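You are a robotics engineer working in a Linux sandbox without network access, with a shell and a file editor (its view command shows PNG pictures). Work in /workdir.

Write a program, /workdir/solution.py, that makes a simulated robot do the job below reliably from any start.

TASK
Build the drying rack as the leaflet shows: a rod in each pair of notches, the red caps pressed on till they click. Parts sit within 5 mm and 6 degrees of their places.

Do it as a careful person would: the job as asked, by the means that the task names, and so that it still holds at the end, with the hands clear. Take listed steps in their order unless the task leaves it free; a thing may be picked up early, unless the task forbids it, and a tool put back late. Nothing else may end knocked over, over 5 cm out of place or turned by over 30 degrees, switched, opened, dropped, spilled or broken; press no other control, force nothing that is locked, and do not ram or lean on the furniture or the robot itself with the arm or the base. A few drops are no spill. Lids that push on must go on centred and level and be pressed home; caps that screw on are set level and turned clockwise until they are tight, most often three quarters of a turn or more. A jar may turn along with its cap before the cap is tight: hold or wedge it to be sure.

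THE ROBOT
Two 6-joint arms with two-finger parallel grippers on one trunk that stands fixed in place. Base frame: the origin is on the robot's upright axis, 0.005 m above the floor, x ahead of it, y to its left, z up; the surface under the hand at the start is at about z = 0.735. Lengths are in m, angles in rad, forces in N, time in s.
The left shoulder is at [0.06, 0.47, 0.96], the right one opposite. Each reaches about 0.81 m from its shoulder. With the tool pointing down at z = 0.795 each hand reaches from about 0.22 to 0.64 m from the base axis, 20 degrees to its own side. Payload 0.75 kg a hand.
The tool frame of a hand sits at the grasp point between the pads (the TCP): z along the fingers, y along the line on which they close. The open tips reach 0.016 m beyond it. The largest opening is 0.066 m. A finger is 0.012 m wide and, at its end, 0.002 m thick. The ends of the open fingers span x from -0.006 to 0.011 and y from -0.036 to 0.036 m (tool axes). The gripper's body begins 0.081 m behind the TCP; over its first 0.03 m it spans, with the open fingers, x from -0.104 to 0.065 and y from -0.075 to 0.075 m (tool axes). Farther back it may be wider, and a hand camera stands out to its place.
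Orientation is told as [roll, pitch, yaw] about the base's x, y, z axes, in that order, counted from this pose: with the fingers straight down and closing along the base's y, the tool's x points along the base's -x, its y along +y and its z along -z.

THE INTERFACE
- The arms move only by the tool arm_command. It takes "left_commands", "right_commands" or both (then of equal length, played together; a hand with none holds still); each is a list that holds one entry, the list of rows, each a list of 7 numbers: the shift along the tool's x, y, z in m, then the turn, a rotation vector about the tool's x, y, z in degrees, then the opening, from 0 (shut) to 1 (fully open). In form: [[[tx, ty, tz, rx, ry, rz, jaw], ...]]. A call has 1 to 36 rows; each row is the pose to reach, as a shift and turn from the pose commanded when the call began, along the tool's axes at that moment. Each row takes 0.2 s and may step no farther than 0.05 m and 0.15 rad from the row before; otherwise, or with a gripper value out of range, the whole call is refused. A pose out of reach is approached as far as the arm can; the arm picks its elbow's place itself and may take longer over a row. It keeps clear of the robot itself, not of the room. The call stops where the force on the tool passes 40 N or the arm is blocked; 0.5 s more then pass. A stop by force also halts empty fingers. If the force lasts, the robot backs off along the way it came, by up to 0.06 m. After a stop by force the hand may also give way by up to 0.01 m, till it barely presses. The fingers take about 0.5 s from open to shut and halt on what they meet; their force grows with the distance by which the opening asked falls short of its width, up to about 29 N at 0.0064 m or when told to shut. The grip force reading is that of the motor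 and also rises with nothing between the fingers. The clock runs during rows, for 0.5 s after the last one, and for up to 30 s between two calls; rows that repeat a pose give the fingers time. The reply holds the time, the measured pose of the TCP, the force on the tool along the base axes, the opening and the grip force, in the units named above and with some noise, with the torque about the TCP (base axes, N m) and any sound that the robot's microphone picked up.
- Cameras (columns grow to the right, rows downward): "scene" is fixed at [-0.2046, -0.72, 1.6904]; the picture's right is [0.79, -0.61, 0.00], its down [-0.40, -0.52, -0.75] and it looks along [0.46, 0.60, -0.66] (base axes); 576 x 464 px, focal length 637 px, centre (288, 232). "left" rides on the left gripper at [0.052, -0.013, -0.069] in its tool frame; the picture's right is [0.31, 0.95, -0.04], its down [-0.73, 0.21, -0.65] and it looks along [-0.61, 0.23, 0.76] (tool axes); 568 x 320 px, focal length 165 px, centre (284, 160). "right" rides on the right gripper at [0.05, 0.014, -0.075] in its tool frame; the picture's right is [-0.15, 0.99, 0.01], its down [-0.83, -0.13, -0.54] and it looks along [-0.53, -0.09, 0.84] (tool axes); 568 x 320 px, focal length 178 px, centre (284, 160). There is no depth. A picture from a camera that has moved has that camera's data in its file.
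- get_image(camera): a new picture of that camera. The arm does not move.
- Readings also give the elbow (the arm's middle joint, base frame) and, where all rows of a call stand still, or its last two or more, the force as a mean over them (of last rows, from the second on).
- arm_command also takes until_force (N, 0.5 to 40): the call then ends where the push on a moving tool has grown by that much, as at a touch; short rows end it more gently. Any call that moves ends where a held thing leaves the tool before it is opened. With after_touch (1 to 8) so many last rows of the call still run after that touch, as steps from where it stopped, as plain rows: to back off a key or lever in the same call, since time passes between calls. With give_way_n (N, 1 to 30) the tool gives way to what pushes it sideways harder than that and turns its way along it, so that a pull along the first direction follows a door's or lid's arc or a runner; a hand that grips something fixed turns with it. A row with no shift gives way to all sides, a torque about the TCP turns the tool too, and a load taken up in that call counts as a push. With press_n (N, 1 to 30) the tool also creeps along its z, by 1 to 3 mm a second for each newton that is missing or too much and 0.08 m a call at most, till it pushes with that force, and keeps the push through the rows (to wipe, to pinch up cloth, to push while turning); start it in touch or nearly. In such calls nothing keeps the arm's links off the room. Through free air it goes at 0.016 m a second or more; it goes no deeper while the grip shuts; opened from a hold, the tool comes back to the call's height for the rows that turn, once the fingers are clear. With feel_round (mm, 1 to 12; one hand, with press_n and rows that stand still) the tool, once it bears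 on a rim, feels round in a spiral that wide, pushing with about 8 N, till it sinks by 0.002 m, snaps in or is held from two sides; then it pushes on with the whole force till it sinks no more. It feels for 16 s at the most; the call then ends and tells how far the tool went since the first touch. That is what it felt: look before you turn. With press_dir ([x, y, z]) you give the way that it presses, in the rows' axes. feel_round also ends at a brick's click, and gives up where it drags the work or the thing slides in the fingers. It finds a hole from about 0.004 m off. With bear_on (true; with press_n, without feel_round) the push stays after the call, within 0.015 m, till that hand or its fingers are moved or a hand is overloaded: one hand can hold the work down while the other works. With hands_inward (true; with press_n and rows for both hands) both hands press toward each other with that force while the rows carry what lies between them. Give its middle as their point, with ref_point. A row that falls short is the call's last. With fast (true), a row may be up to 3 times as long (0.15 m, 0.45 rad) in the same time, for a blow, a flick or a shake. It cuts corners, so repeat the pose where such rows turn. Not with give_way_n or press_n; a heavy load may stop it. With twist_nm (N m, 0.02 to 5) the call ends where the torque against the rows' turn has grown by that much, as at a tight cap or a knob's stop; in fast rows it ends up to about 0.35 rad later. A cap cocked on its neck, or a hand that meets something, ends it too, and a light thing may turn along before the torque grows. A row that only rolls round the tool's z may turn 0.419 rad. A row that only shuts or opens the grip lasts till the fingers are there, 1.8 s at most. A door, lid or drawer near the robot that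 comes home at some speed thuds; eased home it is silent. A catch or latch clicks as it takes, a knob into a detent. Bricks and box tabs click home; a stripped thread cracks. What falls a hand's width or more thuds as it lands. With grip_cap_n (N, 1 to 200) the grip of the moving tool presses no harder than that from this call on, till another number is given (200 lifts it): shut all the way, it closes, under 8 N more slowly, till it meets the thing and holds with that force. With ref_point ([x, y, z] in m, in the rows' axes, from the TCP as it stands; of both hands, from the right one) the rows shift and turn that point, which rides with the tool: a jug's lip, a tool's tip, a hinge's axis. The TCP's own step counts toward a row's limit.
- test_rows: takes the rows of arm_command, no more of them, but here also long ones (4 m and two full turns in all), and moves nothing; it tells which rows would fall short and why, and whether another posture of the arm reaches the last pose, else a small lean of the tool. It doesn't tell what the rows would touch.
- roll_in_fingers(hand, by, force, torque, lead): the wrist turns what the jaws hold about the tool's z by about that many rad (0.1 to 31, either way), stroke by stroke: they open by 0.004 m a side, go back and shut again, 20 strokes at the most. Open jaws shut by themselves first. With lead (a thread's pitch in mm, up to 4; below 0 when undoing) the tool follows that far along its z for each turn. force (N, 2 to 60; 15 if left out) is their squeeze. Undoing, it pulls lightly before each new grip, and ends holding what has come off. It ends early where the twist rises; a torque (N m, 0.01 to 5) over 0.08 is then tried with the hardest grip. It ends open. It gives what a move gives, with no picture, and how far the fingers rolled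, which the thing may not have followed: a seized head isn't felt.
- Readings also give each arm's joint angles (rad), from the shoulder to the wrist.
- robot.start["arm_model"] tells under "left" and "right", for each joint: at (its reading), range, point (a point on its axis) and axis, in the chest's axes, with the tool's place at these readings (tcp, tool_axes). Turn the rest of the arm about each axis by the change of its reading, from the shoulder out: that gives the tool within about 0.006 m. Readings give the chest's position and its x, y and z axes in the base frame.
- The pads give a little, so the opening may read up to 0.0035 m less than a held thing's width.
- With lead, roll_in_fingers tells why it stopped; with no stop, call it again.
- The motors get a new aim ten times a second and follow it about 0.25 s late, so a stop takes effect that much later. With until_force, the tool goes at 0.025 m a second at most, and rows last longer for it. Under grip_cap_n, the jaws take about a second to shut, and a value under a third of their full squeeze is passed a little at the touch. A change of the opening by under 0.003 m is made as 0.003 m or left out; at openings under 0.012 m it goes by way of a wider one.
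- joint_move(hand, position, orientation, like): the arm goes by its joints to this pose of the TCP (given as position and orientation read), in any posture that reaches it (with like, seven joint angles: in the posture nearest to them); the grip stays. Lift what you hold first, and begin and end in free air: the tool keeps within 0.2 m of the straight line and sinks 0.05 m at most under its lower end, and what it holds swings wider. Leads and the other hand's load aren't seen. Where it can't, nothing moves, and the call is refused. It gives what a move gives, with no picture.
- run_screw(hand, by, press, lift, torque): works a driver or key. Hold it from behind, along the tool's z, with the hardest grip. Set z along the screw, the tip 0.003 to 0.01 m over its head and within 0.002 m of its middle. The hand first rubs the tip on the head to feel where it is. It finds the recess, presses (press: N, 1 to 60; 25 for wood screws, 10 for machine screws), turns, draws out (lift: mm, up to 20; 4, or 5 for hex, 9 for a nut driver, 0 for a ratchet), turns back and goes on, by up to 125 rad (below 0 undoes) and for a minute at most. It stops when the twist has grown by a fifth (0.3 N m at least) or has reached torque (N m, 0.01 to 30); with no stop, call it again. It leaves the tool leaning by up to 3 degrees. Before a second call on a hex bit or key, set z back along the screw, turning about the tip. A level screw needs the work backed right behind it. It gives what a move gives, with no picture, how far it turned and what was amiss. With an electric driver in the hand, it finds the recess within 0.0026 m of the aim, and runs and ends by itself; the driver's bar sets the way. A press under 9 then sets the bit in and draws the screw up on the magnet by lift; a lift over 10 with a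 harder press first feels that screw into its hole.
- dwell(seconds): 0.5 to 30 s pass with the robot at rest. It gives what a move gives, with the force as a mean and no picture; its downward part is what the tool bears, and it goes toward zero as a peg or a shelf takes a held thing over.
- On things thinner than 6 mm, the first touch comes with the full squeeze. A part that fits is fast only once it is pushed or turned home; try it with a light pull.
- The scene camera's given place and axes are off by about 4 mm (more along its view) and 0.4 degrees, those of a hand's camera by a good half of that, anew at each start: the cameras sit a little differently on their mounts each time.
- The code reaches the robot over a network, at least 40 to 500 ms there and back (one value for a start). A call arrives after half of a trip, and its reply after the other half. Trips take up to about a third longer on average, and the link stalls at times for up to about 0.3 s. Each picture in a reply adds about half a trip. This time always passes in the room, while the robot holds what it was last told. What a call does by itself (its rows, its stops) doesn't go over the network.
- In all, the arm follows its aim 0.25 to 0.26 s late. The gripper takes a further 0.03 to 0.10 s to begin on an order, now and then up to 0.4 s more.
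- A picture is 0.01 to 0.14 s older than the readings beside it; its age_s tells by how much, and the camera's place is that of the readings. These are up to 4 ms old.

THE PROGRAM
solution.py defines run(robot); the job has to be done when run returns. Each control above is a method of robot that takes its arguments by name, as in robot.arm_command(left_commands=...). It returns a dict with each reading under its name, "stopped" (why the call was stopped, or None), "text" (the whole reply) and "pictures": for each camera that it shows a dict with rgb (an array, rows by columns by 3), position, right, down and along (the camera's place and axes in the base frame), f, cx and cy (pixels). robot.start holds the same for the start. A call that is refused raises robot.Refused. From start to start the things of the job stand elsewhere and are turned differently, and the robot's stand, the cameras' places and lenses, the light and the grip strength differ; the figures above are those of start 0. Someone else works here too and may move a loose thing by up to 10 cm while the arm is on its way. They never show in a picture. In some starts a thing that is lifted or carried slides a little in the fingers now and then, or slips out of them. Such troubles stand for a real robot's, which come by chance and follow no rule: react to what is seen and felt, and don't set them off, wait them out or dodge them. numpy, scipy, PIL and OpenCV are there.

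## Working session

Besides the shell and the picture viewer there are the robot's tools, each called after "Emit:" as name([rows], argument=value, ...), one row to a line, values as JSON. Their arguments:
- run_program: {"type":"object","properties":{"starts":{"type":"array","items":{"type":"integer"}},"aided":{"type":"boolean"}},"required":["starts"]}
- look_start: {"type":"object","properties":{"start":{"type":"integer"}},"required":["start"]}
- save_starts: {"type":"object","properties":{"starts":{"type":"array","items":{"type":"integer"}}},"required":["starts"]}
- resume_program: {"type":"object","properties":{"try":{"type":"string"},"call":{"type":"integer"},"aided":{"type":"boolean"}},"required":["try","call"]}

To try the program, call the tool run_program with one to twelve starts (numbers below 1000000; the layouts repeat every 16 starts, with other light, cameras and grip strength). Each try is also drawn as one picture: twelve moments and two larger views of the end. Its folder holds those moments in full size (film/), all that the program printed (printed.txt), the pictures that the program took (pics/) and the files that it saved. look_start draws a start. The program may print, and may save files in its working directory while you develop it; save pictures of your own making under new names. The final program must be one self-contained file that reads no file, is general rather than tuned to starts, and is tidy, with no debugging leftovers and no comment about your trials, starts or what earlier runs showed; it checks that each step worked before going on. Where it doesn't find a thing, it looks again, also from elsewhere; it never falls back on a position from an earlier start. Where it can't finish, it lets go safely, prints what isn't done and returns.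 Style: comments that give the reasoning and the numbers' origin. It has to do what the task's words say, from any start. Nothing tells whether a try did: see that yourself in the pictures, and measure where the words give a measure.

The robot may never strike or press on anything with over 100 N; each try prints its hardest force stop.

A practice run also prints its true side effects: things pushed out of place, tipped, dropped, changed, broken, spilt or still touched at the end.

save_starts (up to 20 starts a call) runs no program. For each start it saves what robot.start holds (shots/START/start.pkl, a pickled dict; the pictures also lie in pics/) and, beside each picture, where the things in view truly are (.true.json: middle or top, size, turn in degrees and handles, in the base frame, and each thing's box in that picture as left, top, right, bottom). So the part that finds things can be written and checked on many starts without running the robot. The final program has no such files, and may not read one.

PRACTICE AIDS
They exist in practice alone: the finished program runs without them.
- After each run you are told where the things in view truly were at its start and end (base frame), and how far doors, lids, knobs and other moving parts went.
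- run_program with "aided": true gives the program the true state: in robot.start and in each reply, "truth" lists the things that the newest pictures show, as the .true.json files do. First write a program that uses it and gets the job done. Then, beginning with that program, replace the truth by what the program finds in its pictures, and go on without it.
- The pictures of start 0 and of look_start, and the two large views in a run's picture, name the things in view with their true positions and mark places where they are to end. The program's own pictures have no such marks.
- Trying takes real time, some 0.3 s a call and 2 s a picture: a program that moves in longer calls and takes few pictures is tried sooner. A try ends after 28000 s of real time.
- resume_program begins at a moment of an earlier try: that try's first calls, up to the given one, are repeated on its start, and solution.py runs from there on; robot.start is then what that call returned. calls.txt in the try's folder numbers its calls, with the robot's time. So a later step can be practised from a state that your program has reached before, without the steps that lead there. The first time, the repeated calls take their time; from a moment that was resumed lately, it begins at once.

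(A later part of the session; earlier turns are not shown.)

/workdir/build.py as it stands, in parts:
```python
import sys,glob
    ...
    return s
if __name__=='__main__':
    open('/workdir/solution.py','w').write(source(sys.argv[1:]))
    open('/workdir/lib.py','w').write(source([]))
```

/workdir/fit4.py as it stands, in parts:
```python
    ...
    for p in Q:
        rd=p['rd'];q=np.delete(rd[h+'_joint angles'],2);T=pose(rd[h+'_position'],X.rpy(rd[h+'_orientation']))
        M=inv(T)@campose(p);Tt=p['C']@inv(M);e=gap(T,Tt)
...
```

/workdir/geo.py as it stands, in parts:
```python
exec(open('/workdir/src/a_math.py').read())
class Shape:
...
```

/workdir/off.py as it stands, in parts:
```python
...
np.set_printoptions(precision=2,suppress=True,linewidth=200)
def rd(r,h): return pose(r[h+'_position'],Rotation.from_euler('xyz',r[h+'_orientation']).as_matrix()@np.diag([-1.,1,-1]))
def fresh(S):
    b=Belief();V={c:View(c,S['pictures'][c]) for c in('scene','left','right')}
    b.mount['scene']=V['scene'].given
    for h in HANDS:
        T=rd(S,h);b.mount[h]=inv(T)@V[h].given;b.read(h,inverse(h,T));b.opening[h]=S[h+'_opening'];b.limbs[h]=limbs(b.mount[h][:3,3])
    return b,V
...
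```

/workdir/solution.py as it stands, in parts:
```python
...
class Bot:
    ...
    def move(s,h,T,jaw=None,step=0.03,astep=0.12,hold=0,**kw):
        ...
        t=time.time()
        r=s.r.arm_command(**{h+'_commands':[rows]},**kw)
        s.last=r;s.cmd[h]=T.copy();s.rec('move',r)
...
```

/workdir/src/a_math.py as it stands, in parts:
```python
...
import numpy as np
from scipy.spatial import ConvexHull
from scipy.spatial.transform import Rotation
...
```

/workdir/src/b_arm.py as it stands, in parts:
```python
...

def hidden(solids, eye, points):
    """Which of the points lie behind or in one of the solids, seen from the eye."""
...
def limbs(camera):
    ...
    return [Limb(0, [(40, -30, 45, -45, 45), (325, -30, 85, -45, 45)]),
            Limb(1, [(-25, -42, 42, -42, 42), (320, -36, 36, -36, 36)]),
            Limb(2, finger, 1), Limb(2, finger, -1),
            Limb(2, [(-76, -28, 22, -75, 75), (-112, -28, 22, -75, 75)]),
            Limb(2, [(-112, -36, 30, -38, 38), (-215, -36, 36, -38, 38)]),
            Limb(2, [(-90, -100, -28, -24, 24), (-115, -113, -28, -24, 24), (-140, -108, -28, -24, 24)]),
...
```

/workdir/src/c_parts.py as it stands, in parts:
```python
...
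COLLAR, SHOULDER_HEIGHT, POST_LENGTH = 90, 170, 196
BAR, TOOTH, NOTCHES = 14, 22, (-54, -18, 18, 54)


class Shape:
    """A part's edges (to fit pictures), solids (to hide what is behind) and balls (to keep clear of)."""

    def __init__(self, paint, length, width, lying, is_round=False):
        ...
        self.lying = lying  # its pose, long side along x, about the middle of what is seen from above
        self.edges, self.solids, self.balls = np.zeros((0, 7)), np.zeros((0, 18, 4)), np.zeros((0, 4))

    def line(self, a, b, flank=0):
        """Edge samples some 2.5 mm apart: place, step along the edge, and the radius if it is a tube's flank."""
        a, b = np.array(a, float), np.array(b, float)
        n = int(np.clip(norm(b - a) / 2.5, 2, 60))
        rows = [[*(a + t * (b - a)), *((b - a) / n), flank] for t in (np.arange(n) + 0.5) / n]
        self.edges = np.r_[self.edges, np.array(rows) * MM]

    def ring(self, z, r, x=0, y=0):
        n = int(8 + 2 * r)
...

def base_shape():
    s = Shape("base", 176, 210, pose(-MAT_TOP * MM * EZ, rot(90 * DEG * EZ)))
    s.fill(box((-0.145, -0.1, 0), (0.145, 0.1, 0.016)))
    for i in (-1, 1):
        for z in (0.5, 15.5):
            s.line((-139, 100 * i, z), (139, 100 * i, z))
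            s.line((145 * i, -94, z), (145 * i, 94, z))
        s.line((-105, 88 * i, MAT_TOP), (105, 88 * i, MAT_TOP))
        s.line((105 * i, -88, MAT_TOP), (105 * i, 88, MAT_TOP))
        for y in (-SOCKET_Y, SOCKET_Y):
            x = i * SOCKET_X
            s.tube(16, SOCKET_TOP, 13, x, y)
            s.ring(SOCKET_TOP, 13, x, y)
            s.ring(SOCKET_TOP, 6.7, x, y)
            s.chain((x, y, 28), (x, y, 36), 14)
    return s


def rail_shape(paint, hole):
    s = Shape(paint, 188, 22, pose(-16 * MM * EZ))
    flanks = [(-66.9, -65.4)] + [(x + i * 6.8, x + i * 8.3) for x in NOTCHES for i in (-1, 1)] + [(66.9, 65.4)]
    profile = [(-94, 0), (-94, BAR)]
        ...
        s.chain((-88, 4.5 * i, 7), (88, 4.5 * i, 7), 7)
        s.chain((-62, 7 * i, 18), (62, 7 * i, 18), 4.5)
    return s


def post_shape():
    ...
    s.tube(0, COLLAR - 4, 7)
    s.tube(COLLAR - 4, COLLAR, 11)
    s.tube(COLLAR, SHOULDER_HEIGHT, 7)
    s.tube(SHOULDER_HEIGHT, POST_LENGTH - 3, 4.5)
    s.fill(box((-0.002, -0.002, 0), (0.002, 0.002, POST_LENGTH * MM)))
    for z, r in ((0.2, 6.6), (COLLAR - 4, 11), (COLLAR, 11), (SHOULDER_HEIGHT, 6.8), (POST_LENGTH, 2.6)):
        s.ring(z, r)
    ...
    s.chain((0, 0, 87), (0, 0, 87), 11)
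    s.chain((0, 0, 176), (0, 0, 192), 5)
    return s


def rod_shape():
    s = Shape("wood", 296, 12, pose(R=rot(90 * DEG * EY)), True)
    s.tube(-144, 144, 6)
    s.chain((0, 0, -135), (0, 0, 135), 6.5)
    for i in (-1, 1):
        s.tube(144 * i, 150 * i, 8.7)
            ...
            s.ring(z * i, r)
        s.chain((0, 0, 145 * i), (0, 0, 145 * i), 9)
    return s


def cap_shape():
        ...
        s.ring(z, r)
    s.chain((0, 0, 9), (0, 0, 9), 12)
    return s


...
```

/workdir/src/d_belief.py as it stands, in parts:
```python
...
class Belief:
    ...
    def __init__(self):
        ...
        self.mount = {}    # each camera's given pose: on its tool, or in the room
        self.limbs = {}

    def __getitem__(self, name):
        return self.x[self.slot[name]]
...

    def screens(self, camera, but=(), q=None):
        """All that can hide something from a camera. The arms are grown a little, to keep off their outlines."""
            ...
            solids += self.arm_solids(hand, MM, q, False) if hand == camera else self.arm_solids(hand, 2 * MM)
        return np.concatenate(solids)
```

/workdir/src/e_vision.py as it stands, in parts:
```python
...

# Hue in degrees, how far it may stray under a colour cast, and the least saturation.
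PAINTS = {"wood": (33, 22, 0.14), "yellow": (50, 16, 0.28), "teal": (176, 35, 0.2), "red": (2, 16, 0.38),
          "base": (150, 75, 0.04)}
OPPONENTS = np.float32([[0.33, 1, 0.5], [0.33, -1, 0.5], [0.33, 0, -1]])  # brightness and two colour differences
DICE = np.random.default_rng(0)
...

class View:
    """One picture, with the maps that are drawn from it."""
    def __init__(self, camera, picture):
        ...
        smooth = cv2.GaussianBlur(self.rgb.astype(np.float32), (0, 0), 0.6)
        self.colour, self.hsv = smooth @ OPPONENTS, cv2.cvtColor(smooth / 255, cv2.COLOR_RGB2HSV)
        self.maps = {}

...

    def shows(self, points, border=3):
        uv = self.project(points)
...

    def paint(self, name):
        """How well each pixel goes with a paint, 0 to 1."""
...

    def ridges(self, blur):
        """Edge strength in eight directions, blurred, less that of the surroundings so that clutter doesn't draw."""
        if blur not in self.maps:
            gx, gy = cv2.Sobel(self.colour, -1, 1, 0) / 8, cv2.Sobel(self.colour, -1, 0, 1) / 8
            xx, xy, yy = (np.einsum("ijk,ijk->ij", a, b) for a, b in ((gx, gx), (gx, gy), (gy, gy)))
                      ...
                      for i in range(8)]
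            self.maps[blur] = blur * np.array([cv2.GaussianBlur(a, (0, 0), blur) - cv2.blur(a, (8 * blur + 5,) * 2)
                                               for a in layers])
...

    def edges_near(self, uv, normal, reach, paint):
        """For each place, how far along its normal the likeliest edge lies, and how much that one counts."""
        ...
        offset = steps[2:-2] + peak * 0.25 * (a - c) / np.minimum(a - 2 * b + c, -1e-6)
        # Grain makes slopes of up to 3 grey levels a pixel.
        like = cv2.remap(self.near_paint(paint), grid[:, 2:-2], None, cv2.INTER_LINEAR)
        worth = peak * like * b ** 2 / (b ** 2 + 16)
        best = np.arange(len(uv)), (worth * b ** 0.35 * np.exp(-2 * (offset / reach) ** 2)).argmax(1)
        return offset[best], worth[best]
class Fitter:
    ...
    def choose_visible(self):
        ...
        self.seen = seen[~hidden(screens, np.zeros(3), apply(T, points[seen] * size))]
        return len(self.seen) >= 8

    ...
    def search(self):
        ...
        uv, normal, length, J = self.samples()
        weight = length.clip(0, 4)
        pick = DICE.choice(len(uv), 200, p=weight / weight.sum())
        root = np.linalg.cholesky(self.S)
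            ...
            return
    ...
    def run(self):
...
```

View /workdir/tmp/a.png

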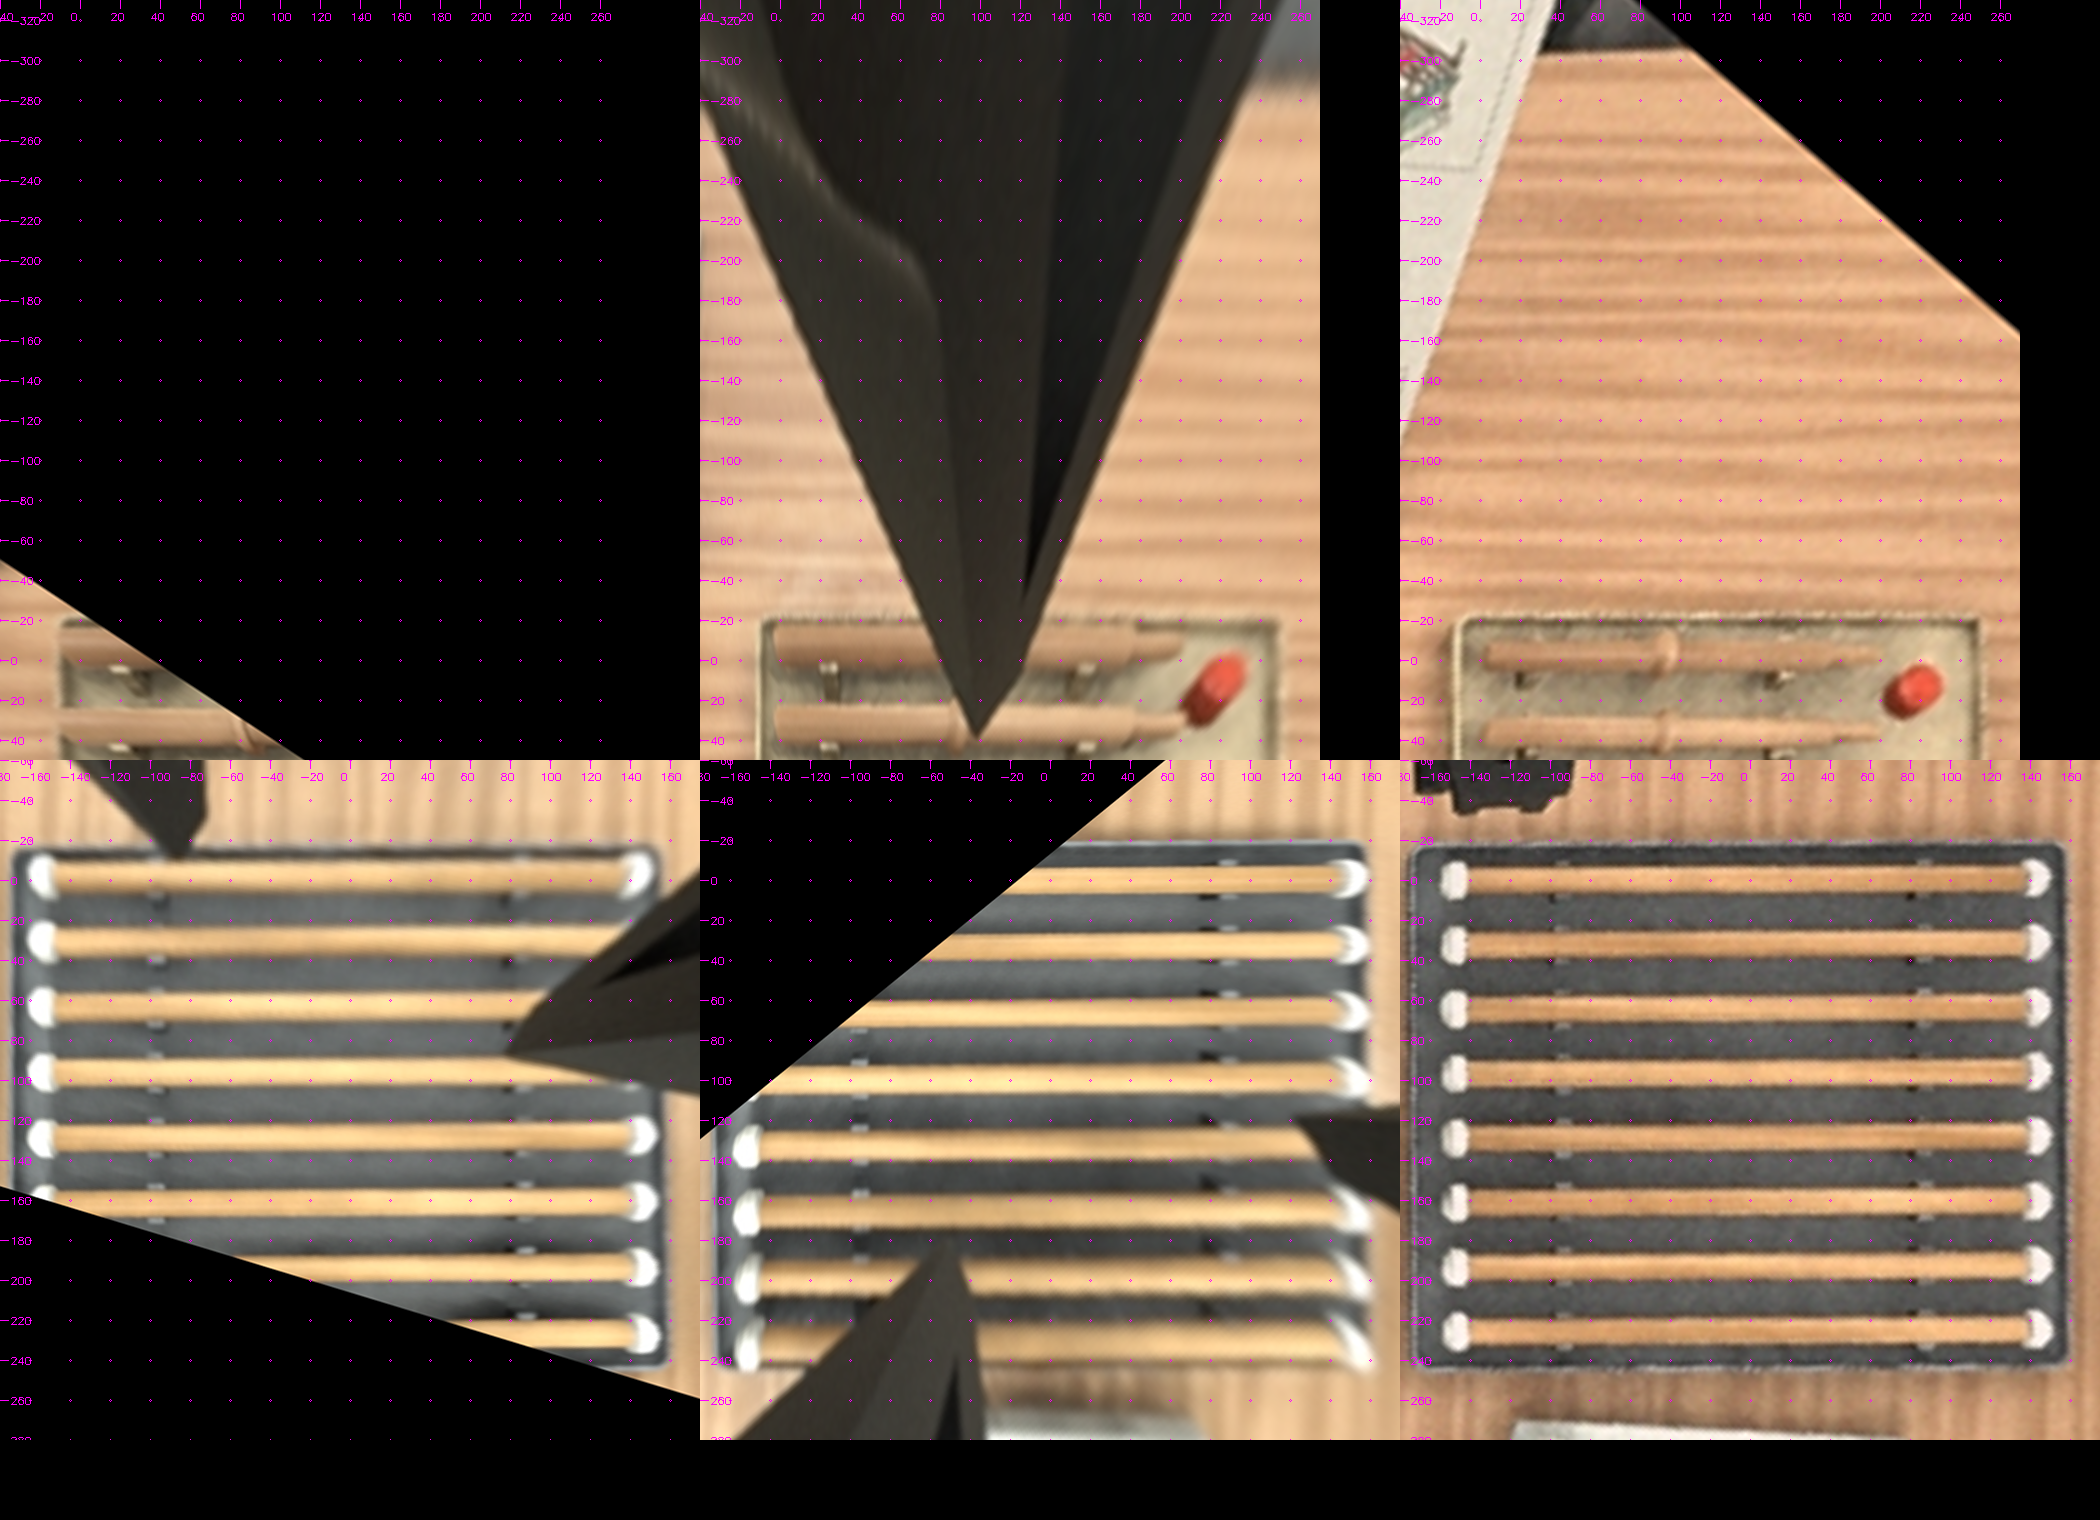

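```bash
cd /workdir
python - <<'E'
s=open('/workdir/src/b_arm.py').read()
s=s.replace('''Limb(2, [(-112, -36, 30, -38, 38), (-215, -36, 36, -38, 38)]),''','''Limb(2, [(-112, -36, 30, -38, 38), (-160, -36, 36, -48, 48), (-220, -30, 30, -48, 48)]),''')
s=s.replace('''Limb(1, [(-25, -42, 42, -42, 42), (320, -36, 36, -36, 36)]),''','''Limb(1, [(-25, -50, 50, -50, 50), (110, -45, 45, -45, 45)]),
            Limb(1, [(110, -25, 25, -25, 25), (220, -28, 28, -48, 48), (322, -25, 25, -48, 48)]),''')
open('/workdir/src/b_arm.py','w').write(s)

s=open('/workdir/src/c_parts.py').read()
s=s.replace('''        self.edges, self.solids, self.balls = np.zeros((0, 7)), np.zeros((0, 18, 4)), np.zeros((0, 4))
''','''        self.edges, self.solids, self.balls = np.zeros((0, 7)), np.zeros((0, 18, 4)), np.zeros((0, 4))
        self.paints, self.telling = np.zeros(0, int), np.zeros(0)

    def mark(self, paint=None, telling=1):
        """Notes the paint beside the edges drawn last, and how much they do to tell the part from others."""
        count = len(self.edges) - len(self.paints)
        self.paints = np.r_[self.paints, [list(PAINTS).index(paint or self.paint)] * count]
        self.telling = np.r_[self.telling, [telling] * count]
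        return self
''')
s=s.replace('''BAR, TOOTH, NOTCHES = 14, 22, (-54, -18, 18, 54)
''','''BAR, TOOTH, NOTCHES = 14, 22, (-54, -18, 18, 54)
# Hue in degrees and how far it may stray under a colour cast, least and most saturation, least brightness.
PAINTS = {"wood": (33, 22, 0.14, 2, 0.22), "yellow": (50, 16, 0.28, 2, 0.22), "teal": (176, 35, 0.2, 2, 0.15),
          "red": (2, 16, 0.38, 2, 0.2), "mint": (150, 75, 0.04, 0.4, 0.3), "white": (0, 200, -1, 0.27, 0.42)}
''')
a=s.index('def base_shape');b=s.index('def rail_shape')
s=s[:a]+'''def base_shape():
    s = Shape("mint", 176, 210, pose(-MAT_TOP * MM * EZ, rot(90 * DEG * EZ)))
    s.fill(box((-0.145, -0.1, 0), (0.145, 0.1, 0.016)))
    for i in (-1, 1):
        s.line((-105, 88 * i, MAT_TOP), (105, 88 * i, MAT_TOP))
        s.line((105 * i, -88, MAT_TOP), (105 * i, 88, MAT_TOP))
    s.mark()
    for i in (-1, 1):
        for z in (0.5, 15.5):
            s.line((-139, 100 * i, z), (139, 100 * i, z))
            s.line((145 * i, -94, z), (145 * i, 94, z))
        for y in (-SOCKET_Y, SOCKET_Y):
            x = i * SOCKET_X
            s.tube(16, SOCKET_TOP, 13, x, y)
            s.ring(SOCKET_TOP, 13, x, y)
            s.ring(SOCKET_TOP, 6.7, x, y)
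            s.chain((x, y, 28), (x, y, 36), 14)
    return s.mark("white")


'''+s[b:]
s=s.replace('''        s.chain((-62, 7 * i, 18), (62, 7 * i, 18), 4.5)
    return s
''','''        s.chain((-62, 7 * i, 18), (62, 7 * i, 18), 4.5)
    return s.mark()
''')
s=s.replace('''    s.tube(COLLAR - 4, COLLAR, 11)
    s.tube(COLLAR, SHOULDER_HEIGHT, 7)
''','''    s.tube(COLLAR, SHOULDER_HEIGHT, 7)
    s.mark()  # long flanks are found in any wood grain, too: the ends and the collar are what tells
    s.tube(COLLAR - 4, COLLAR, 11)
''').replace('''    s.chain((0, 0, 176), (0, 0, 192), 5)
    return s
''','''    s.chain((0, 0, 176), (0, 0, 192), 5)
    return s.mark(telling=3)
''').replace('''    s.tube(-144, 144, 6)
''','''    s.tube(-144, 144, 6)
    s.mark()
''').replace('''(0, 0, 145 * i), 9)
    return s
''','''(0, 0, 145 * i), 9)
    return s.mark("white", 5)
''').replace('''(0, 0, 9), 12)
    return s
''','''(0, 0, 9), 12)
    return s.mark()
''')
open('/workdir/src/c_parts.py','w').write(s)

s=open('/workdir/src/e_vision.py').read()
a=s.index('# Hue in degrees');b=s.index('OPPONENTS')
s=s[:a]+s[b:]
a=s.index('    def paint(self, name)');b=s.index('    def ridges')
s=s[:a]+s[b:]
s=s.replace('''        self.colour, self.hsv = smooth @ OPPONENTS, cv2.cvtColor(smooth / 255, cv2.COLOR_RGB2HSV)
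''','''        self.colour = smooth @ OPPONENTS
        h, s, v = cv2.split(cv2.cvtColor(smooth / 255, cv2.COLOR_RGB2HSV))
        self.paint = {name: soft((stray - abs(wrap(h - hue, 360))) / 8) * soft(2 * (s - pale) / abs(pale))
                      * soft((rich - s) * 10) * soft((v - dark) * 10)
                      for name, (hue, stray, pale, rich, dark) in PAINTS.items()}
        self.near_paint = np.array([cv2.dilate(like, np.ones((5, 5))) for like in self.paint.values()])
        gx, gy = cv2.Sobel(self.colour, -1, 1, 0) / 8, cv2.Sobel(self.colour, -1, 0, 1) / 8
        xx, xy, yy = (np.einsum("ijk,ijk->ij", a, b) for a, b in ((gx, gx), (gx, gy), (gy, gy)))
        self.slopes = np.dstack([xx + yy, xx - yy, 2 * xy])  # squared, and as a vector at twice their angle
        self.grain = 3 + 1.5 * np.percentile(xx + yy, 40)    # squared slope that noise and texture make
''')
a=s.index('            gx, gy = cv2.Sobel',s.index('def ridges'));b=s.index('            self.maps[blur] =')
s=s[:a]+'''            power = self.slopes[..., 0]
            strength = np.sqrt(power) / (np.sqrt(power) + 8)
            layers = [strength * agreement(self.slopes, np.float32(i * np.pi / 8)) ** 2 for i in range(8)]
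'''+s[b:]
s=s.replace('''class View:''','''def agreement(slopes, angle):
    """1 where the colour changes only along the angle, 0.25 where it has no direction, 0 where only across."""
    cosine = (slopes[..., 1] * np.cos(2 * angle) + slopes[..., 2] * np.sin(2 * angle)) / (slopes[..., 0] + 1e-3)
    return np.square((1 + cosine) / 2)


class View:''')
s=s.replace('''        # Grain makes slopes of up to 3 grey levels a pixel.
        like = cv2.remap(self.near_paint(paint), grid[:, 2:-2], None, cv2.INTER_LINEAR)
        worth = peak * like * b ** 2 / (b ** 2 + 16)
''','''        x, y = self.pixels(grid[:, 2:-2])
        lined_up = agreement(cv2.remap(self.slopes, grid[:, 2:-2], None, cv2.INTER_LINEAR), heading(normal.T)[:, None])
        worth = peak * self.near_paint[paints[:, None], y, x] * soft(2 * lined_up - 1) * b ** 2 / (b ** 2 + self.grain)
''').replace("reach, paint):","reach, paints):")
s=s.replace('''    def shows(''','''    def pixels(self, uv):
        return np.moveaxis(np.rint(uv).clip(0, self.size - 1).astype(int), -1, 0)

    def shows(''')
s=s.replace('''        return len(self.seen) >= 8''','''        self.paints, self.telling = shape.paints[self.seen], shape.telling[self.seen]
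        return len(self.seen) >= 8''')
s=s.replace("weight = length.clip(0, 4)\n","weight = length.clip(0, 4) * self.telling\n")
s=s.replace('''        paint = 0.3 + 0.7 * self.view.near_paint(self.thing.shape.paint)
''','').replace('''            moved = uv + np.tensordot(guesses, J, (1, 2))
            x, y = np.rint(moved).clip(0, self.view.size - 1).astype(int).transpose(2, 0, 1)
            score = (self.view.ridges(blur)[layer, y, x] * paint[y, x]).mean(1)''','''            x, y = self.view.pixels(uv + np.tensordot(guesses, J, (1, 2)))
            paint = 0.3 + 0.7 * self.view.near_paint[self.paints[pick], y, x]
            score = (self.view.ridges(blur)[layer, y, x] * paint).mean(1)''')
s=s.replace("reach, self.thing.shape.paint)","reach, self.paints)").replace("weights=length.clip(0, 5))","weights=length.clip(0, 5) * self.telling)")
s=s.replace("view.paint(shape.paint)","view.paint[shape.paint]")
open('/workdir/src/e_vision.py','w').write(s)
s=open('/workdir/src/d_belief.py').read()
s=s.replace("        return np.concatenate(solids)","        return np.concatenate([*solids, TRUNK])")
open('/workdir/src/d_belief.py','w').write(s)
open('/workdir/src/b_arm.py','a').write('''

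# The plate that the arms stand on, which may overhang the table, and the mast between them.
TRUNK = np.array([box((-0.3, -0.63, 0.8), (0.19, 0.63, 0.835)), box((-0.15, -0.05, 0.8), (0.05, 0.05, 1.4))])
''')
E
cat > src/f_motion.py <<'E'


# ---------------------------------------------------------------- moving

class Setback(Exception):
    """A step didn't work out. The job takes stock and tries again."""


class Room:
    """What one arm has to keep clear of, as things stand."""

    FAR = 0.04  # gaps wider than this aren't told apart

    def __init__(self, belief, hand, but=(), other_arm=True):
        self.belief, self.hand = belief, hand
        self.load = [belief.balls(thing, thing.local) for thing in belief.on(hand) if thing not in but]
        balls = [belief.balls(thing) for thing in belief.known() if thing.parent != hand and thing not in but]
        if other_arm:
            balls.append(belief.arm_balls(OTHER[hand]))
        self.balls = np.concatenate([np.zeros((0, 4)), *balls])
        self.solids = TRUNK
        if belief.base.parent:
            plate = placed(belief.base.shape.solids[:1], belief.where(belief.base), belief.scale)
            self.solids = np.concatenate([TRUNK, plate, belief.leaflet])

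    def gaps(self, q, opening=None, load=None):
        """The least gap to anything, for each of some postures."""
        links = [shifted(T, self.belief[self.hand, "stand"]) for T in forward(self.hand, np.atleast_2d(q))]
        opening = self.belief.opening[self.hand] if opening is None else opening
        gaps = np.full(len(links[0]), self.FAR)
        for limb in self.belief.limbs[self.hand]:
            T = limb.frame(links, opening)
            margin = 0 if limb.finger else 0.004 if limb.link == 2 else 0.012
            i, j = np.nonzero(norm(apply(T, [limb.middle]) - self.balls[:, :3]) < limb.radius + self.FAR)
            local = np.einsum("ni,nij->nj", self.balls[j, :3] - T[i, :3, 3], T[i, :3, :3])
            np.minimum.at(gaps, i, outside(limb.solid[None], local) - self.balls[j, 3] - margin)
            skin = apply(T, limb.skin)
            floor = self.belief.table + (0 if limb.finger else 0.014)  # only fingers go below the trays' rims
            gaps = np.minimum(gaps, np.minimum(outside(self.solids, skin), skin[..., 2] - floor).min(1) - margin)
        for balls in self.load if load is None else load:
            centres = apply(links[2], balls[:, :3])
            free = np.minimum(outside(self.solids, centres), centres[..., 2] - self.belief.table)
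            if len(self.balls):
                distance, nearest = cKDTree(self.balls[:, :3]).query(centres)
                free = np.minimum(free, distance - self.balls[nearest, 3])
            gaps = np.minimum(gaps, (free - balls[:, 3]).min(1))
        return gaps

    def route(self, start, goal):
        """Postures to go through, straight in the joints, 25 mm clear of all but what is near at either end."""
        ends = np.array([start, goal])
        end_gaps, end_tools = self.gaps(ends), forward(self.hand, ends)[2]

        def free(a, b):
            for spacing in (0.08, 0.015):
                q = np.linspace(a, b, int(sweep(self.hand, a, b) / spacing) + 3)
                away = norm(forward(self.hand, q)[2][:, None, :3, 3] - end_tools[:, :3, 3])
                if np.any(self.gaps(q) < np.minimum((0.7 * end_gaps - 0.002 + 0.1 * away).min(1), 0.025)):
                    return False
            return True

        if free(start, goal):
            return [start, goal]
        # Else by way of one or two chance postures, the shortest detours first.
        vias = start + DICE.random((900, 1)) * (goal - start) + DICE.normal(size=(900, 6)) * DICE.random((900, 1))
        vias = vias[in_range(vias) & in_workspace(forward(self.hand, vias)[2])]
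        vias = vias[self.gaps(vias) > 0.03]
        reached = [], []
        for via in sorted(vias, key=lambda q: norm(q - start) + norm(q - goal))[:120]:
            for end, found in zip(ends, reached):
                if free(end, via):
                    found.append(via)
            for a, b in itertools.product(reached[0][-4:], reached[1][-4:]):
                if (a is via or b is via) and (a is b or free(a, b)):
                    return [start, a, goal] if a is b else [start, a, b, goal]
        raise Setback("no free way for the %s arm" % self.hand)


def in_workspace(tools):
    """Over the table and the robot's own plate: what stands elsewhere in the room isn't known."""
    return (abs(tools[..., 1, 3]) < 0.75) & (tools[..., 0, 3] > 0.1)


def sweep(hand, a, b):
    """About how far the gripper, or the end of a part in it, travels between two postures."""
    tools = forward(hand, np.linspace(a, b, 5))[2]
    return norm(np.diff(apply(tools, [0.12 * EX, -0.12 * EX, -WRIST * EZ]), axis=0)).max(1).sum()


class Arms:
    """Sends the commands, and makes up for the joints' sag and friction from the readings."""

    FULL_OPENING = 0.066
    DROOP = np.array([0, 1.2, 0.5, 0, 1.5, 0]) * DEG    # of each joint, for a metre of lever
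    FRICTION = np.array([0.25, 0.7, 0.6, 0.45, 0.35, 0.45]) * DEG  # by which it trails its command

    def __init__(self, robot, belief):
        self.robot, self.belief = robot, belief
        self.take_in(robot.start)
        self.aim = {hand: self.read_pose(hand) for hand in HANDS}
        self.jaws = dict(belief.opening)
        self.lead = {hand: np.zeros(6) for hand in HANDS}  # commanded less wanted joint angles
        self.astray = set(HANDS)  # hands whose commanded pose isn't known exactly

    def read_pose(self, hand):
        R = Rotation.from_euler("xyz", self.reply[hand + "_orientation"]).as_matrix()
        return pose(self.reply[hand + "_position"], R @ np.diag([-1.0, 1, -1]))

    def take_in(self, reply):
        self.reply = reply
        for hand in HANDS:
            self.belief.read(hand, inverse(hand, self.read_pose(hand)))
            self.belief.opening[hand] = reply[hand + "_opening"]

    def send(self, hand, poses, **options):
        """One call. Raises a Setback if it ended early."""
        steps = inv(self.aim[hand]) @ poses
        jaw = min(1, self.jaws[hand] / self.FULL_OPENING)
        rows = np.c_[steps[:, :3, 3], rotvec(steps[:, :3, :3]) / DEG, np.full(len(steps), jaw)].round(6)
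        self.take_in(self.robot.arm_command(**{hand + "_commands": [rows.tolist()]}, **options))
        self.aim[hand] = poses[-1]
        if self.reply["stopped"] or "out of reach" in self.reply["text"]:
            self.aim[hand], self.lead[hand] = self.read_pose(hand), np.zeros(6)
            self.astray.add(hand)
            raise Setback("the %s arm stopped: %s" % (hand, self.reply["stopped"] or "out of reach"))

    def anchor(self, hand):
        """Rows count from the commanded pose, which isn't told. A joint move to where the hand is makes it known."""
        position, orientation = (list(self.reply[hand + key]) for key in ("_position", "_orientation"))
        aim = self.read_pose(hand)
        try:
            self.take_in(self.robot.joint_move(hand=hand, position=position, orientation=orientation,
                                               like=list(self.reply[hand + "_joint angles"])))
        except self.robot.Refused:
            return
        self.aim[hand] = aim
        self.astray.discard(hand)

    def play(self, hand, legs, speed=1.0):
        """Runs through legs of commanded postures, easing in and out of each, within the rows' limits."""
        poses = []
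        for q in legs:
            tools = forward(hand, q)[2]
            turn = norm(rotvec(tools[1:, :3, :3] @ tools[:-1, :3, :3].swapaxes(1, 2)))
            rows = np.max([norm(np.diff(tools[:, :3, 3], axis=0)) / 0.046, turn / 0.14,
                           abs(np.diff(q, axis=0)).max(1) / 0.2], axis=0) / speed
            clock = np.r_[0, np.cumsum(rows + 1e-9)]
            n = int(clock[-1] + min(clock[-1], 1) + 1)
            shares = np.where(np.arange(n) % max(n - 1, 1), 1, 0.5)
            ticks = np.cumsum(shares) / shares.sum() * clock[-1]
            poses += list(forward(hand, np.stack([np.interp(ticks, clock, joint) for joint in q.T], -1))[2])
        while poses:
            # A rotation vector is ambiguous from half a turn on.
            turn = norm(rotvec((inv(self.aim[hand]) @ poses[:36])[:, :3, :3]))
            n = np.argmax(np.r_[turn, 4] > 2.95)
            self.send(hand, np.array(poses[:n]))
            poses = poses[n:]

    def expect(self, hand, q, change):
        """Sets the lead for joints that are to arrive at q after this change."""
        share = np.tanh(abs(change) / (2 * self.FRICTION))
        usual = self.DROOP * jacobian(hand, q)[2] + self.FRICTION * np.sign(change)
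        self.lead[hand] += share * (usual - self.lead[hand])

    def command(self, hand, q):
        return (q + self.lead[hand]).clip(JOINT_LOW, JOINT_HIGH)

    def travel(self, hand, T):
        """Goes through free air to a tool pose, to within a few mm."""
        belief = self.belief
        goal = belief.reading_for(hand, T)
        route = Room(belief, hand).route(belief.posture(hand), goal + belief.sag(hand, goal))
        if hand in self.astray:
            self.anchor(hand)
        commands = [inverse(hand, self.aim[hand])]
        for a, b in zip(route, route[1:]):
            self.expect(hand, b, b - a)
            commands.append(self.command(hand, b - belief.sag(hand, b)))
        self.play(hand, [np.linspace(a, b, 60) for a, b in zip(commands, commands[1:])])

    def step(self, hand, T, gain=0.7):
        """One short, straight move. Returns by how much the tool is still off, and leads by more of that."""
        goal = self.belief.reading_for(hand, T)
        whole = gap(self.aim[hand], forward(hand, self.command(hand, goal))[2])
        n = int(max(norm(whole[:3]) / 0.012, norm(whole[3:]) / 0.06)) + 1
        self.send(hand, np.array([advanced(self.aim[hand], whole * i / n) for i in range(1, n + 1)]))
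        self.lead[hand] += gain * (goal - self.belief.reading[hand])
        return gap(self.belief.where(hand), T)

    def settle(self, hand, T, within, points=((0, 0, 0),), tries=12):
        """Steps until some points of the tool's frame are within so far of where the pose T has them."""
        for _ in range(tries):
            if norm(apply(T, points) - apply(self.belief.where(hand), points)).max() < within:
                return True
            self.step(hand, T)
        return False

    def grip(self, hand, opening):
        if opening != self.jaws[hand]:
            self.jaws[hand] = opening
            self.send(hand, self.aim[hand][None])
E
python - <<'E'
s=open('/workdir/src/a_math.py').read()
s=s.replace("import ConvexHull","import ConvexHull, cKDTree")
s+='''

def axes_along(z, x):
    """Rotations whose third axis is z and whose first is as near to x as can be."""
    z = unit(z)
    y = unit(np.cross(z, x))
    return np.stack(np.broadcast_arrays(np.cross(y, z), y, z), -1)
'''
open('/workdir/src/a_math.py','w').write(s)
s=open('/workdir/src/b_arm.py').read()
s=s.replace('''def hidden(''','''def outside(solids, points):
    """How far, at the least, each point is from the nearest of the solids."""
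    return (np.tensordot(points, solids[..., :3], (-1, -1)) + solids[..., 3]).max(-1).min(-1)


def hidden(''')
open('/workdir/src/b_arm.py','w').write(s)
s=open('/workdir/src/d_belief.py').read()
s=s.replace('''        self.limbs = {}
''','''        self.limbs = {}
        self.leaflet = np.zeros((0, 18, 4))
''').replace('''    def screens(''','''    def arm_balls(self, hand, q=None, opening=None):
        links = forward(hand, self.posture(hand) if q is None else q)
        return np.concatenate([np.c_[apply(limb.frame(links, opening or self.opening[hand]), limb.skin)
                                     + self[hand, "stand"], np.full(len(limb.skin), 0.002 if limb.finger else 0.01)]
                               for limb in self.limbs[hand]])

    def screens(''')
open('/workdir/src/d_belief.py','w').write(s)
E
cat > src/g_looking.py <<'E'


# ---------------------------------------------------------------- looking

class Eyes:
    """Takes the pictures, and brings the cameras to where they see well."""

    TRUSTED = 0.42  # a fit with less support is taken to have missed

    def __init__(self, robot, belief, arms):
        self.robot, self.belief, self.arms = robot, belief, arms
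        self.last = {camera: View(camera, robot.get_image(camera=camera)["pictures"][camera])
                     for camera in (*HANDS, "scene")}
        belief.mount["scene"] = self.last["scene"].given
        for hand in HANDS:
            belief.mount[hand] = inv(arms.read_pose(hand)) @ self.last[hand].given
            belief.limbs[hand] = limbs(belief.mount[hand][:3, 3])

    def snap(self, camera):
        view = self.last[camera] = View(camera, self.robot.get_image(camera=camera)["pictures"][camera])
        self.recall(view)
        return view

    def recall(self, view):
        """A hand camera's place tells where its arm read to be."""
        if view.camera in HANDS:
            self.belief.read(view.camera, inverse(view.camera, view.given @ inv(self.belief.mount[view.camera])))

    def study(self, view, things):
        """Fits the things one by one, so that each narrows the search for the next. Gives those in sight."""
        fits = {}
        for thing in things:
            fit = Fitter(self.belief, view, thing).run()
            if fit and fit.length > 20:
                fits[thing] = fit
                if fit.support > self.TRUSTED:
                    self.belief.learn(*fit.update)
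        return fits

    def look(self, camera, things):
        return self.study(self.snap(camera), things)

    def vantage(self, hand, points, things, near=0.14, bonus=None):
        """Takes the free hand to where its camera sees most of the points. False if there is no such place."""
        belief, n = self.belief, 6000
        self.arms.grip(hand, Arms.FULL_OPENING)
        mount = belief.mount[hand]
        sight = unit(np.c_[DICE.normal(size=(n, 2)), -0.25 - abs(DICE.normal(size=n))])
        distance = near + 0.3 * DICE.random(n) ** 2
        eyes = points.mean(0) - sight * distance[:, None]
        # In the tool's axes the clear part of the picture lies ahead of and between the fingertips.
        clear = np.c_[DICE.uniform(-0.6, -0.05, n), DICE.uniform(-0.3, 0.3, n), np.ones(n)]
        R = axes_along(sight, DICE.normal(size=(n, 3))) @ axes_along(clear, EX).swapaxes(1, 2)
        tools = pose(eyes - R @ mount[:3, 3], R)
        q = inverse(hand, tools)
        keep = in_range(q) & in_workspace(tools) & (tools[:, 2, 3] > belief.table + 0.07)
        tools, q, eyes, sight, distance = (a[keep] for a in (tools, q, eyes, sight, distance))
        local = apply(inv(tools), points)
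        fingers = np.array([placed(limb.solid, limb.frame([pose()] * 3, Arms.FULL_OPENING), 1, 2 * MM)
                            for limb in belief.limbs[hand] if limb.finger])
        framed = (self.last[hand].shows(apply(inv(mount), local), 14)
                  & ~hidden(fingers, mount[:3, 3], local.reshape(-1, 3)).reshape(local.shape[:2]))
        ease = -1.5 * distance - 0.04 * abs(q - belief.posture(hand)).max(1) - 0.05 * strain(q)
        ease += bonus(q, sight) if bonus else 0
        room, rated = Room(belief, hand), []
        order = np.argsort(-framed.mean(1) - ease)[:400]
        for i in order[room.gaps(q[order]) > 0.03][:30]:
            share = (framed[i] & ~hidden(belief.screens(hand, things, q[i]), eyes[i], points)).mean()
            rated += [(share + ease[i], i)] if share > 0.2 else []
        for _, i in sorted(rated, reverse=True)[:3]:
            try:
                self.arms.travel(hand, tools[i])
                return True
            except Setback:
                continue
        return False

    def stand_aside(self, hand, points):
        """Takes an arm back and out of the scene camera's view of the points."""
        belief = self.belief
        q = np.array([(pan, lift, bend, 0, np.pi - lift - bend, belief.reading[hand][5].clip(-1.5, 1.5))
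                      for pan in np.linspace(-1.5, 1.5, 13)
                      for lift, bend in ((-0.9, 2.5), (-0.4, 2.05), (0, 1.7), (0.5, 1.1))])
        tools = forward(hand, q)[2]
        cost = [hidden(np.concatenate(belief.arm_solids(hand, 3 * MM, posture)), belief.mount["scene"][:3, 3],
                       points).mean() for posture in q] + 0.004 * norm(q - belief.posture(hand))
        cost += (Room(belief, hand).gaps(q) < 0.035) | (abs(abs(tools[:, 1, 3]) - 0.5) > 0.32)
        self.arms.travel(hand, tools[cost.argmin()])

    def overview(self, points=None):
        if points is None:
            points = np.mgrid[0.22:0.72:12j, -0.58:0.58:24j, 0.76:0.76:1j].reshape(3, -1).T
        for hand in HANDS:
            self.stand_aside(hand, points)
        return self.snap("scene")

    def find_base(self):
        belief = self.belief
        if not find(belief, self.overview(), "base", 0.5):
            raise Setback("the base isn't to be seen")
        # The leaflet stands behind the base and leans back; this slab is in front of wherever that may be.
        behind = pose(belief.where(belief.base)[:3, 3] + 0.16 * EX, rot(30 * DEG * EY))
        belief.leaflet = placed(box((0, -0.3, 0.06), (0.3, 0.3, 0.4))[None], behind)

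    def calibrate(self):
        """Each camera looks at the base out of very different postures, which tells the arm's errors apart."""
        belief, views = self.belief, [self.last["scene"]]
        base = belief.base
        points = apply(belief.where(base), base.shape.edges[::40, :3])
        for hand in HANDS:
            postures = [belief.posture(hand)]

            def novelty(q, _):
                return 0.4 * norm((q[:, None] - postures) * (1, 1, 1, 1, 1.5, 0.6)).min(1).clip(0, 1.5)

            for _ in range(6):
                if self.vantage(hand, points, [base], 0.2, novelty):
                    postures.append(belief.posture(hand))
                    views.append(self.snap(hand))
                    self.study(views[-1], [base])
            self.stand_aside(hand, points)
        # The first fits were reckoned about poses that were degrees off, so all are gone through once more.
        now = dict(belief.reading)
        belief.P = np.diag(belief.prior ** 2)
        belief.doubt(base, spread((8, 8, 0), (0, 0, 2)))
        for view in views:
            self.recall(view)
            self.study(view, [base])
        for hand in HANDS:
            belief.read(hand, now[hand])
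E
mkdir -p dev && cat > dev/log.py <<'E'
import pickle as _pk, time as _tm, copy as _cp, sys as _sys
np.set_printoptions(precision=2, suppress=True, linewidth=200)
class _D: pass
D = _D(); D.n = 0; D.calls = []; D.t = 0; D.f = open('log.txt', 'w'); D.t0 = _tm.time(); D.c = 0
def L(*a):
    print('[%4d %5.0f]' % (D.c, D.t), *a, file=D.f, flush=True)
def state(b):
    ix = {t: i for i, t in enumerate(b.things)}
    return dict(x=b.x.copy(), P=b.P.copy(), reading=dict(b.reading), opening=dict(b.opening), mount=dict(b.mount), leaflet=b.leaflet,
                things=[(ix.get(t.parent, t.parent), t.local, {k: v for k, v in vars(t).items() if k not in ('parent', 'local')}) for t in b.things],
                extra={k: v for k, v in vars(b).items() if k in ('trays',)})
def restore(b, s):
    b.x, b.P, b.leaflet = s['x'].copy(), s['P'].copy(), s['leaflet']
    b.reading, b.opening, b.mount = dict(s['reading']), dict(s['opening']), dict(s['mount'])
    vars(b).update(s.get('extra', {}))
    for h in HANDS: b.limbs[h] = limbs(b.mount[h][:3, 3])
    for t, (p, l, e) in zip(b.things, s['things']):
        t.parent, t.local = b.things[p] if isinstance(p, int) else p, l
        vars(t).update(e)
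class Spy:
    def __init__(s, r): s.r = r; s.start = r.start; s.Refused = r.Refused
    def __getattr__(s, name):
        def f(**k):
            r = getattr(s.r, name)(**k); D.c += 1
            if name == 'get_image':
                p = r['pictures'][k['camera']]; D.pic = {a: p[a] for a in p.keys()}
            elif 't' in r:
                D.t = r['t']
                if r['stopped'] or 'reach' in r['text'] or 'sound' in r['text'] or 'press_n' in k or 'short' in r['text']:
                    L('TEXT', name, ' | '.join(l for l in r['text'].split('\n') if not l.startswith(('left_', 'right_', 'chest', 't:')))[:500])
            return r
        return f
_snap = Eyes.snap
def snap(self, camera):
    v = _snap(self, camera); D.n += 1; v.id = D.n
    p = dict(D.pic); p['rgb'] = cv2.imencode('.png', np.array(p['rgb']))[1]
    import zlib
    open('v%04d.pkl' % D.n, 'wb').write(zlib.compress(_pk.dumps((camera, p, state(self.belief))), 1))
    return v
Eyes.snap = snap
_study = Eyes.study
def study(self, view, things):
    b = self.belief
    before = {t: b.relative(view.camera, t)[0] for t in things}
    fits = _study(self, view, things)
    o = ''
    for t, f in fits.items():
        g = gap(before[t], b.relative(view.camera, t)[0])
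        o += ' %s%d %.2f/%d(%.1f,%.1f)' % (t.kind[:4], b.things.index(t), f.support, f.length, norm(g[:3]) / MM, norm(g[3:]) / DEG)
    L('  see v%d %s' % (getattr(view, 'id', 0), view.camera), o)
    return fits
Eyes.study = study
_send = Arms.send
def send(self, hand, poses, **o):
    try: _send(self, hand, poses, **o)
    finally:
        D.calls.append((hand, _sys._getframe(1).f_code.co_name, len(poses), inverse(hand, poses[-1]), self.belief.reading[hand].copy(), self.lead[hand].copy(), list(self.reply[hand + '_wrist_force']), D.t))
Arms.send = send
def finish():
    _pk.dump(D.calls, open('calls.pkl', 'wb')); print('calls', D.c, 't', D.t, 'wall %.0f' % (_tm.time() - D.t0), 'cpu %.0f' % _tm.process_time())
E
cat > dev/survey.py <<'E'
def run(robot):
    robot = Spy(robot)
    b = Belief(); arms = Arms(robot, b); eyes = Eyes(robot, b, arms)
    try:
        eyes.find_base(); eyes.calibrate()
        L('scale', b.scale, 'table', b.table, b.where(b.base)[:3, 3] / MM)
        for h in HANDS: L(h, b[h, 'zero'] / DEG, b[h, 'sag'] / DEG, b[h, 'stand'] / MM, b[h, 'mount'] / spread(1, 1), np.sqrt(np.diag(b.P))[b.slot[h, 'mount']] / spread(1, 1))
        v = eyes.overview()
        for k in list(KIT)[1:4]: find(b, v, k, .5)
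        R = [t for t in b.known() if t.kind == 'cap']
        c = np.mean([b.middle(t) for t in R], 0) + [0.08, .12, 0]
        for i in range(2):
            eyes.vantage('right', c + DICE.uniform(-.09, .09, (20, 3)) * [1, 1, 0], R, .2, lambda q, s: -.5 * s[:, 2] + .2 * DICE.random(len(q)))
            eyes.look('right', b.known())
        for h in HANDS:
            for i in range(2):
                eyes.vantage(h, b.middle(b.base)[None] + DICE.normal(size=3) * .04, [], .2, lambda q, s: DICE.random(len(q)) * .2)
                T = b.where(h)
                for d in (15, 0, -5, -10):
                    T2 = shifted(T, d * MM * EZ + DICE.normal(size=3) * MM)
                    n = D.c; ok = arms.settle(h, T2, .5 * MM); L('settle', ok, D.c - n)
            eyes.stand_aside(h, b.middle(b.base)[None])
    finally:
        finish()
E
cat > fake.py <<'E'
"""kinematic stand-in for the robot, to catch coding errors"""
from off import *
class Fake:
    class Refused(Exception): pass
    def __init__(s,n):
        s.start=start(n);s.T={h:rd(s.start,h) for h in HANDS};s.o={h:.066 for h in HANDS};s.t=0
        s.m={h:inv(s.T[h])@View(h,s.start['pictures'][h]).given for h in HANDS}
    def rep(s):
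        r=dict(s.start);r['text']='';r['t']=s.t
        for h in HANDS:
            r[h+'_position']=s.T[h][:3,3];r[h+'_orientation']=Rotation.from_matrix(s.T[h][:3,:3]@np.diag([-1.,1,-1])).as_euler('xyz');r[h+'_opening']=s.o[h]
        return r
    def arm_command(s,**k):
        for h in HANDS:
            if h+'_commands' in k:
                T0=s.T[h];assert len(k[h+'_commands'][0])<=36
                for r in k[h+'_commands'][0]:
                    T=T0@pose(r[:3],rot(np.array(r[3:6])*DEG));g=gap(s.T[h],T);assert norm(g[:3])<.05 and norm(g[3:])<.15,g
                    s.T[h]=T;s.o[h]=r[6]*.066;s.t+=.2
        s.t+=.8;return s.rep()
    def joint_move(s,**k): return s.rep()
    def dwell(s,**k): return s.rep()
    def get_image(s,camera):
        p=dict(s.start['pictures'][camera])
        if camera in HANDS: C=s.T[camera]@s.m[camera];p.update(position=C[:3,3],right=C[:3,0],down=C[:3,1],along=C[:3,2],rgb=p['rgb']*0)
        return {'pictures':{camera:p}}
if __name__=='__main__':
    import os
    f=Fake(int(sys.argv[1]));os.makedirs('tmp/fake',exist_ok=True);os.chdir('tmp/fake')
    g={};exec(compile(open('/workdir/solution.py').read(),'/workdir/solution.py','exec'),g);g['run'](f)
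E
export OMP_NUM_THREADS=1; python build.py dev/log.py dev/survey.py && python fake.py 2 && tail -30 tmp/fake/log.txt
```

```text
calls 71 t 111.2000000000005 wall 14 cpu 15
[  37    64]   see v5 left  base0 0.00/1213(0.0,0.0)
[  37    64]   see v6 left  base0 0.00/1403(0.0,0.0)
[  37    64]   see v7 left  base0 0.00/1235(0.0,0.0)
[  37    64]   see v8 right  base0 0.00/1593(0.0,0.0)
[  37    64]   see v9 right  base0 0.00/1569(0.0,0.0)
[  37    64]   see v10 right  base0 0.00/1291(0.0,0.0)
[  37    64]   see v11 right  base0 0.00/1244(0.0,0.0)
[  37    64]   see v12 right  base0 0.00/841(0.0,0.0)
[  37    64]   see v13 right  base0 0.00/1154(0.0,0.0)
[  37    64] scale 0.9455352575839185 table 0.7359672632750862 [404.51 170.39 735.97]
[  37    64] left [0. 0. 0. 0. 0. 0.] [0. 0. 0. 0. 0. 0.] [0. 0. 0.] [0. 0. 0. 0. 0. 0.] [2.5 2.5 2.5 0.3 0.3 0.3]
[  37    64] right [0. 0. 0. 0. 0. 0.] [0. 0. 0. 0. 0. 0.] [0. 0. 0.] [0. 0. 0. 0. 0. 0.] [2.5 2.5 2.5 0.3 0.3 0.3]
[  43    74]   see v15 right  teal1 0.00/304(0.0,0.0) teal2 0.00/853(0.0,0.0) yell3 0.00/632(0.0,0.0) yell4 0.00/857(0.0,0.0) cap8 0.00/123(0.0,0.0)
[  45    77]   see v16 right  base0 0.00/736(0.0,0.0) teal1 0.00/624(0.0,0.0) teal2 0.00/621(0.0,0.0) yell3 0.00/626(0.0,0.0) yell4 0.00/673(0.0,0.0) cap5 0.00/28(0.0,0.0) cap6 0.00/108(0.0,0.0)
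[  50    84] settle True 4
[  51    85] settle True 1
[  52    86] settle True 1
[  53    87] settle True 1
[  54    88] settle True 1
[  55    89] settle True 1
[  56    90] settle True 1
[  57    91] settle True 1
[  63   101] settle True 4
[  64   102] settle True 1
[  65   103] settle True 1
[  66   104] settle True 1
[  67   105] settle True 1
[  68   107] settle True 1
[  69   108] settle True 1
[  70   109] settle True 1
```

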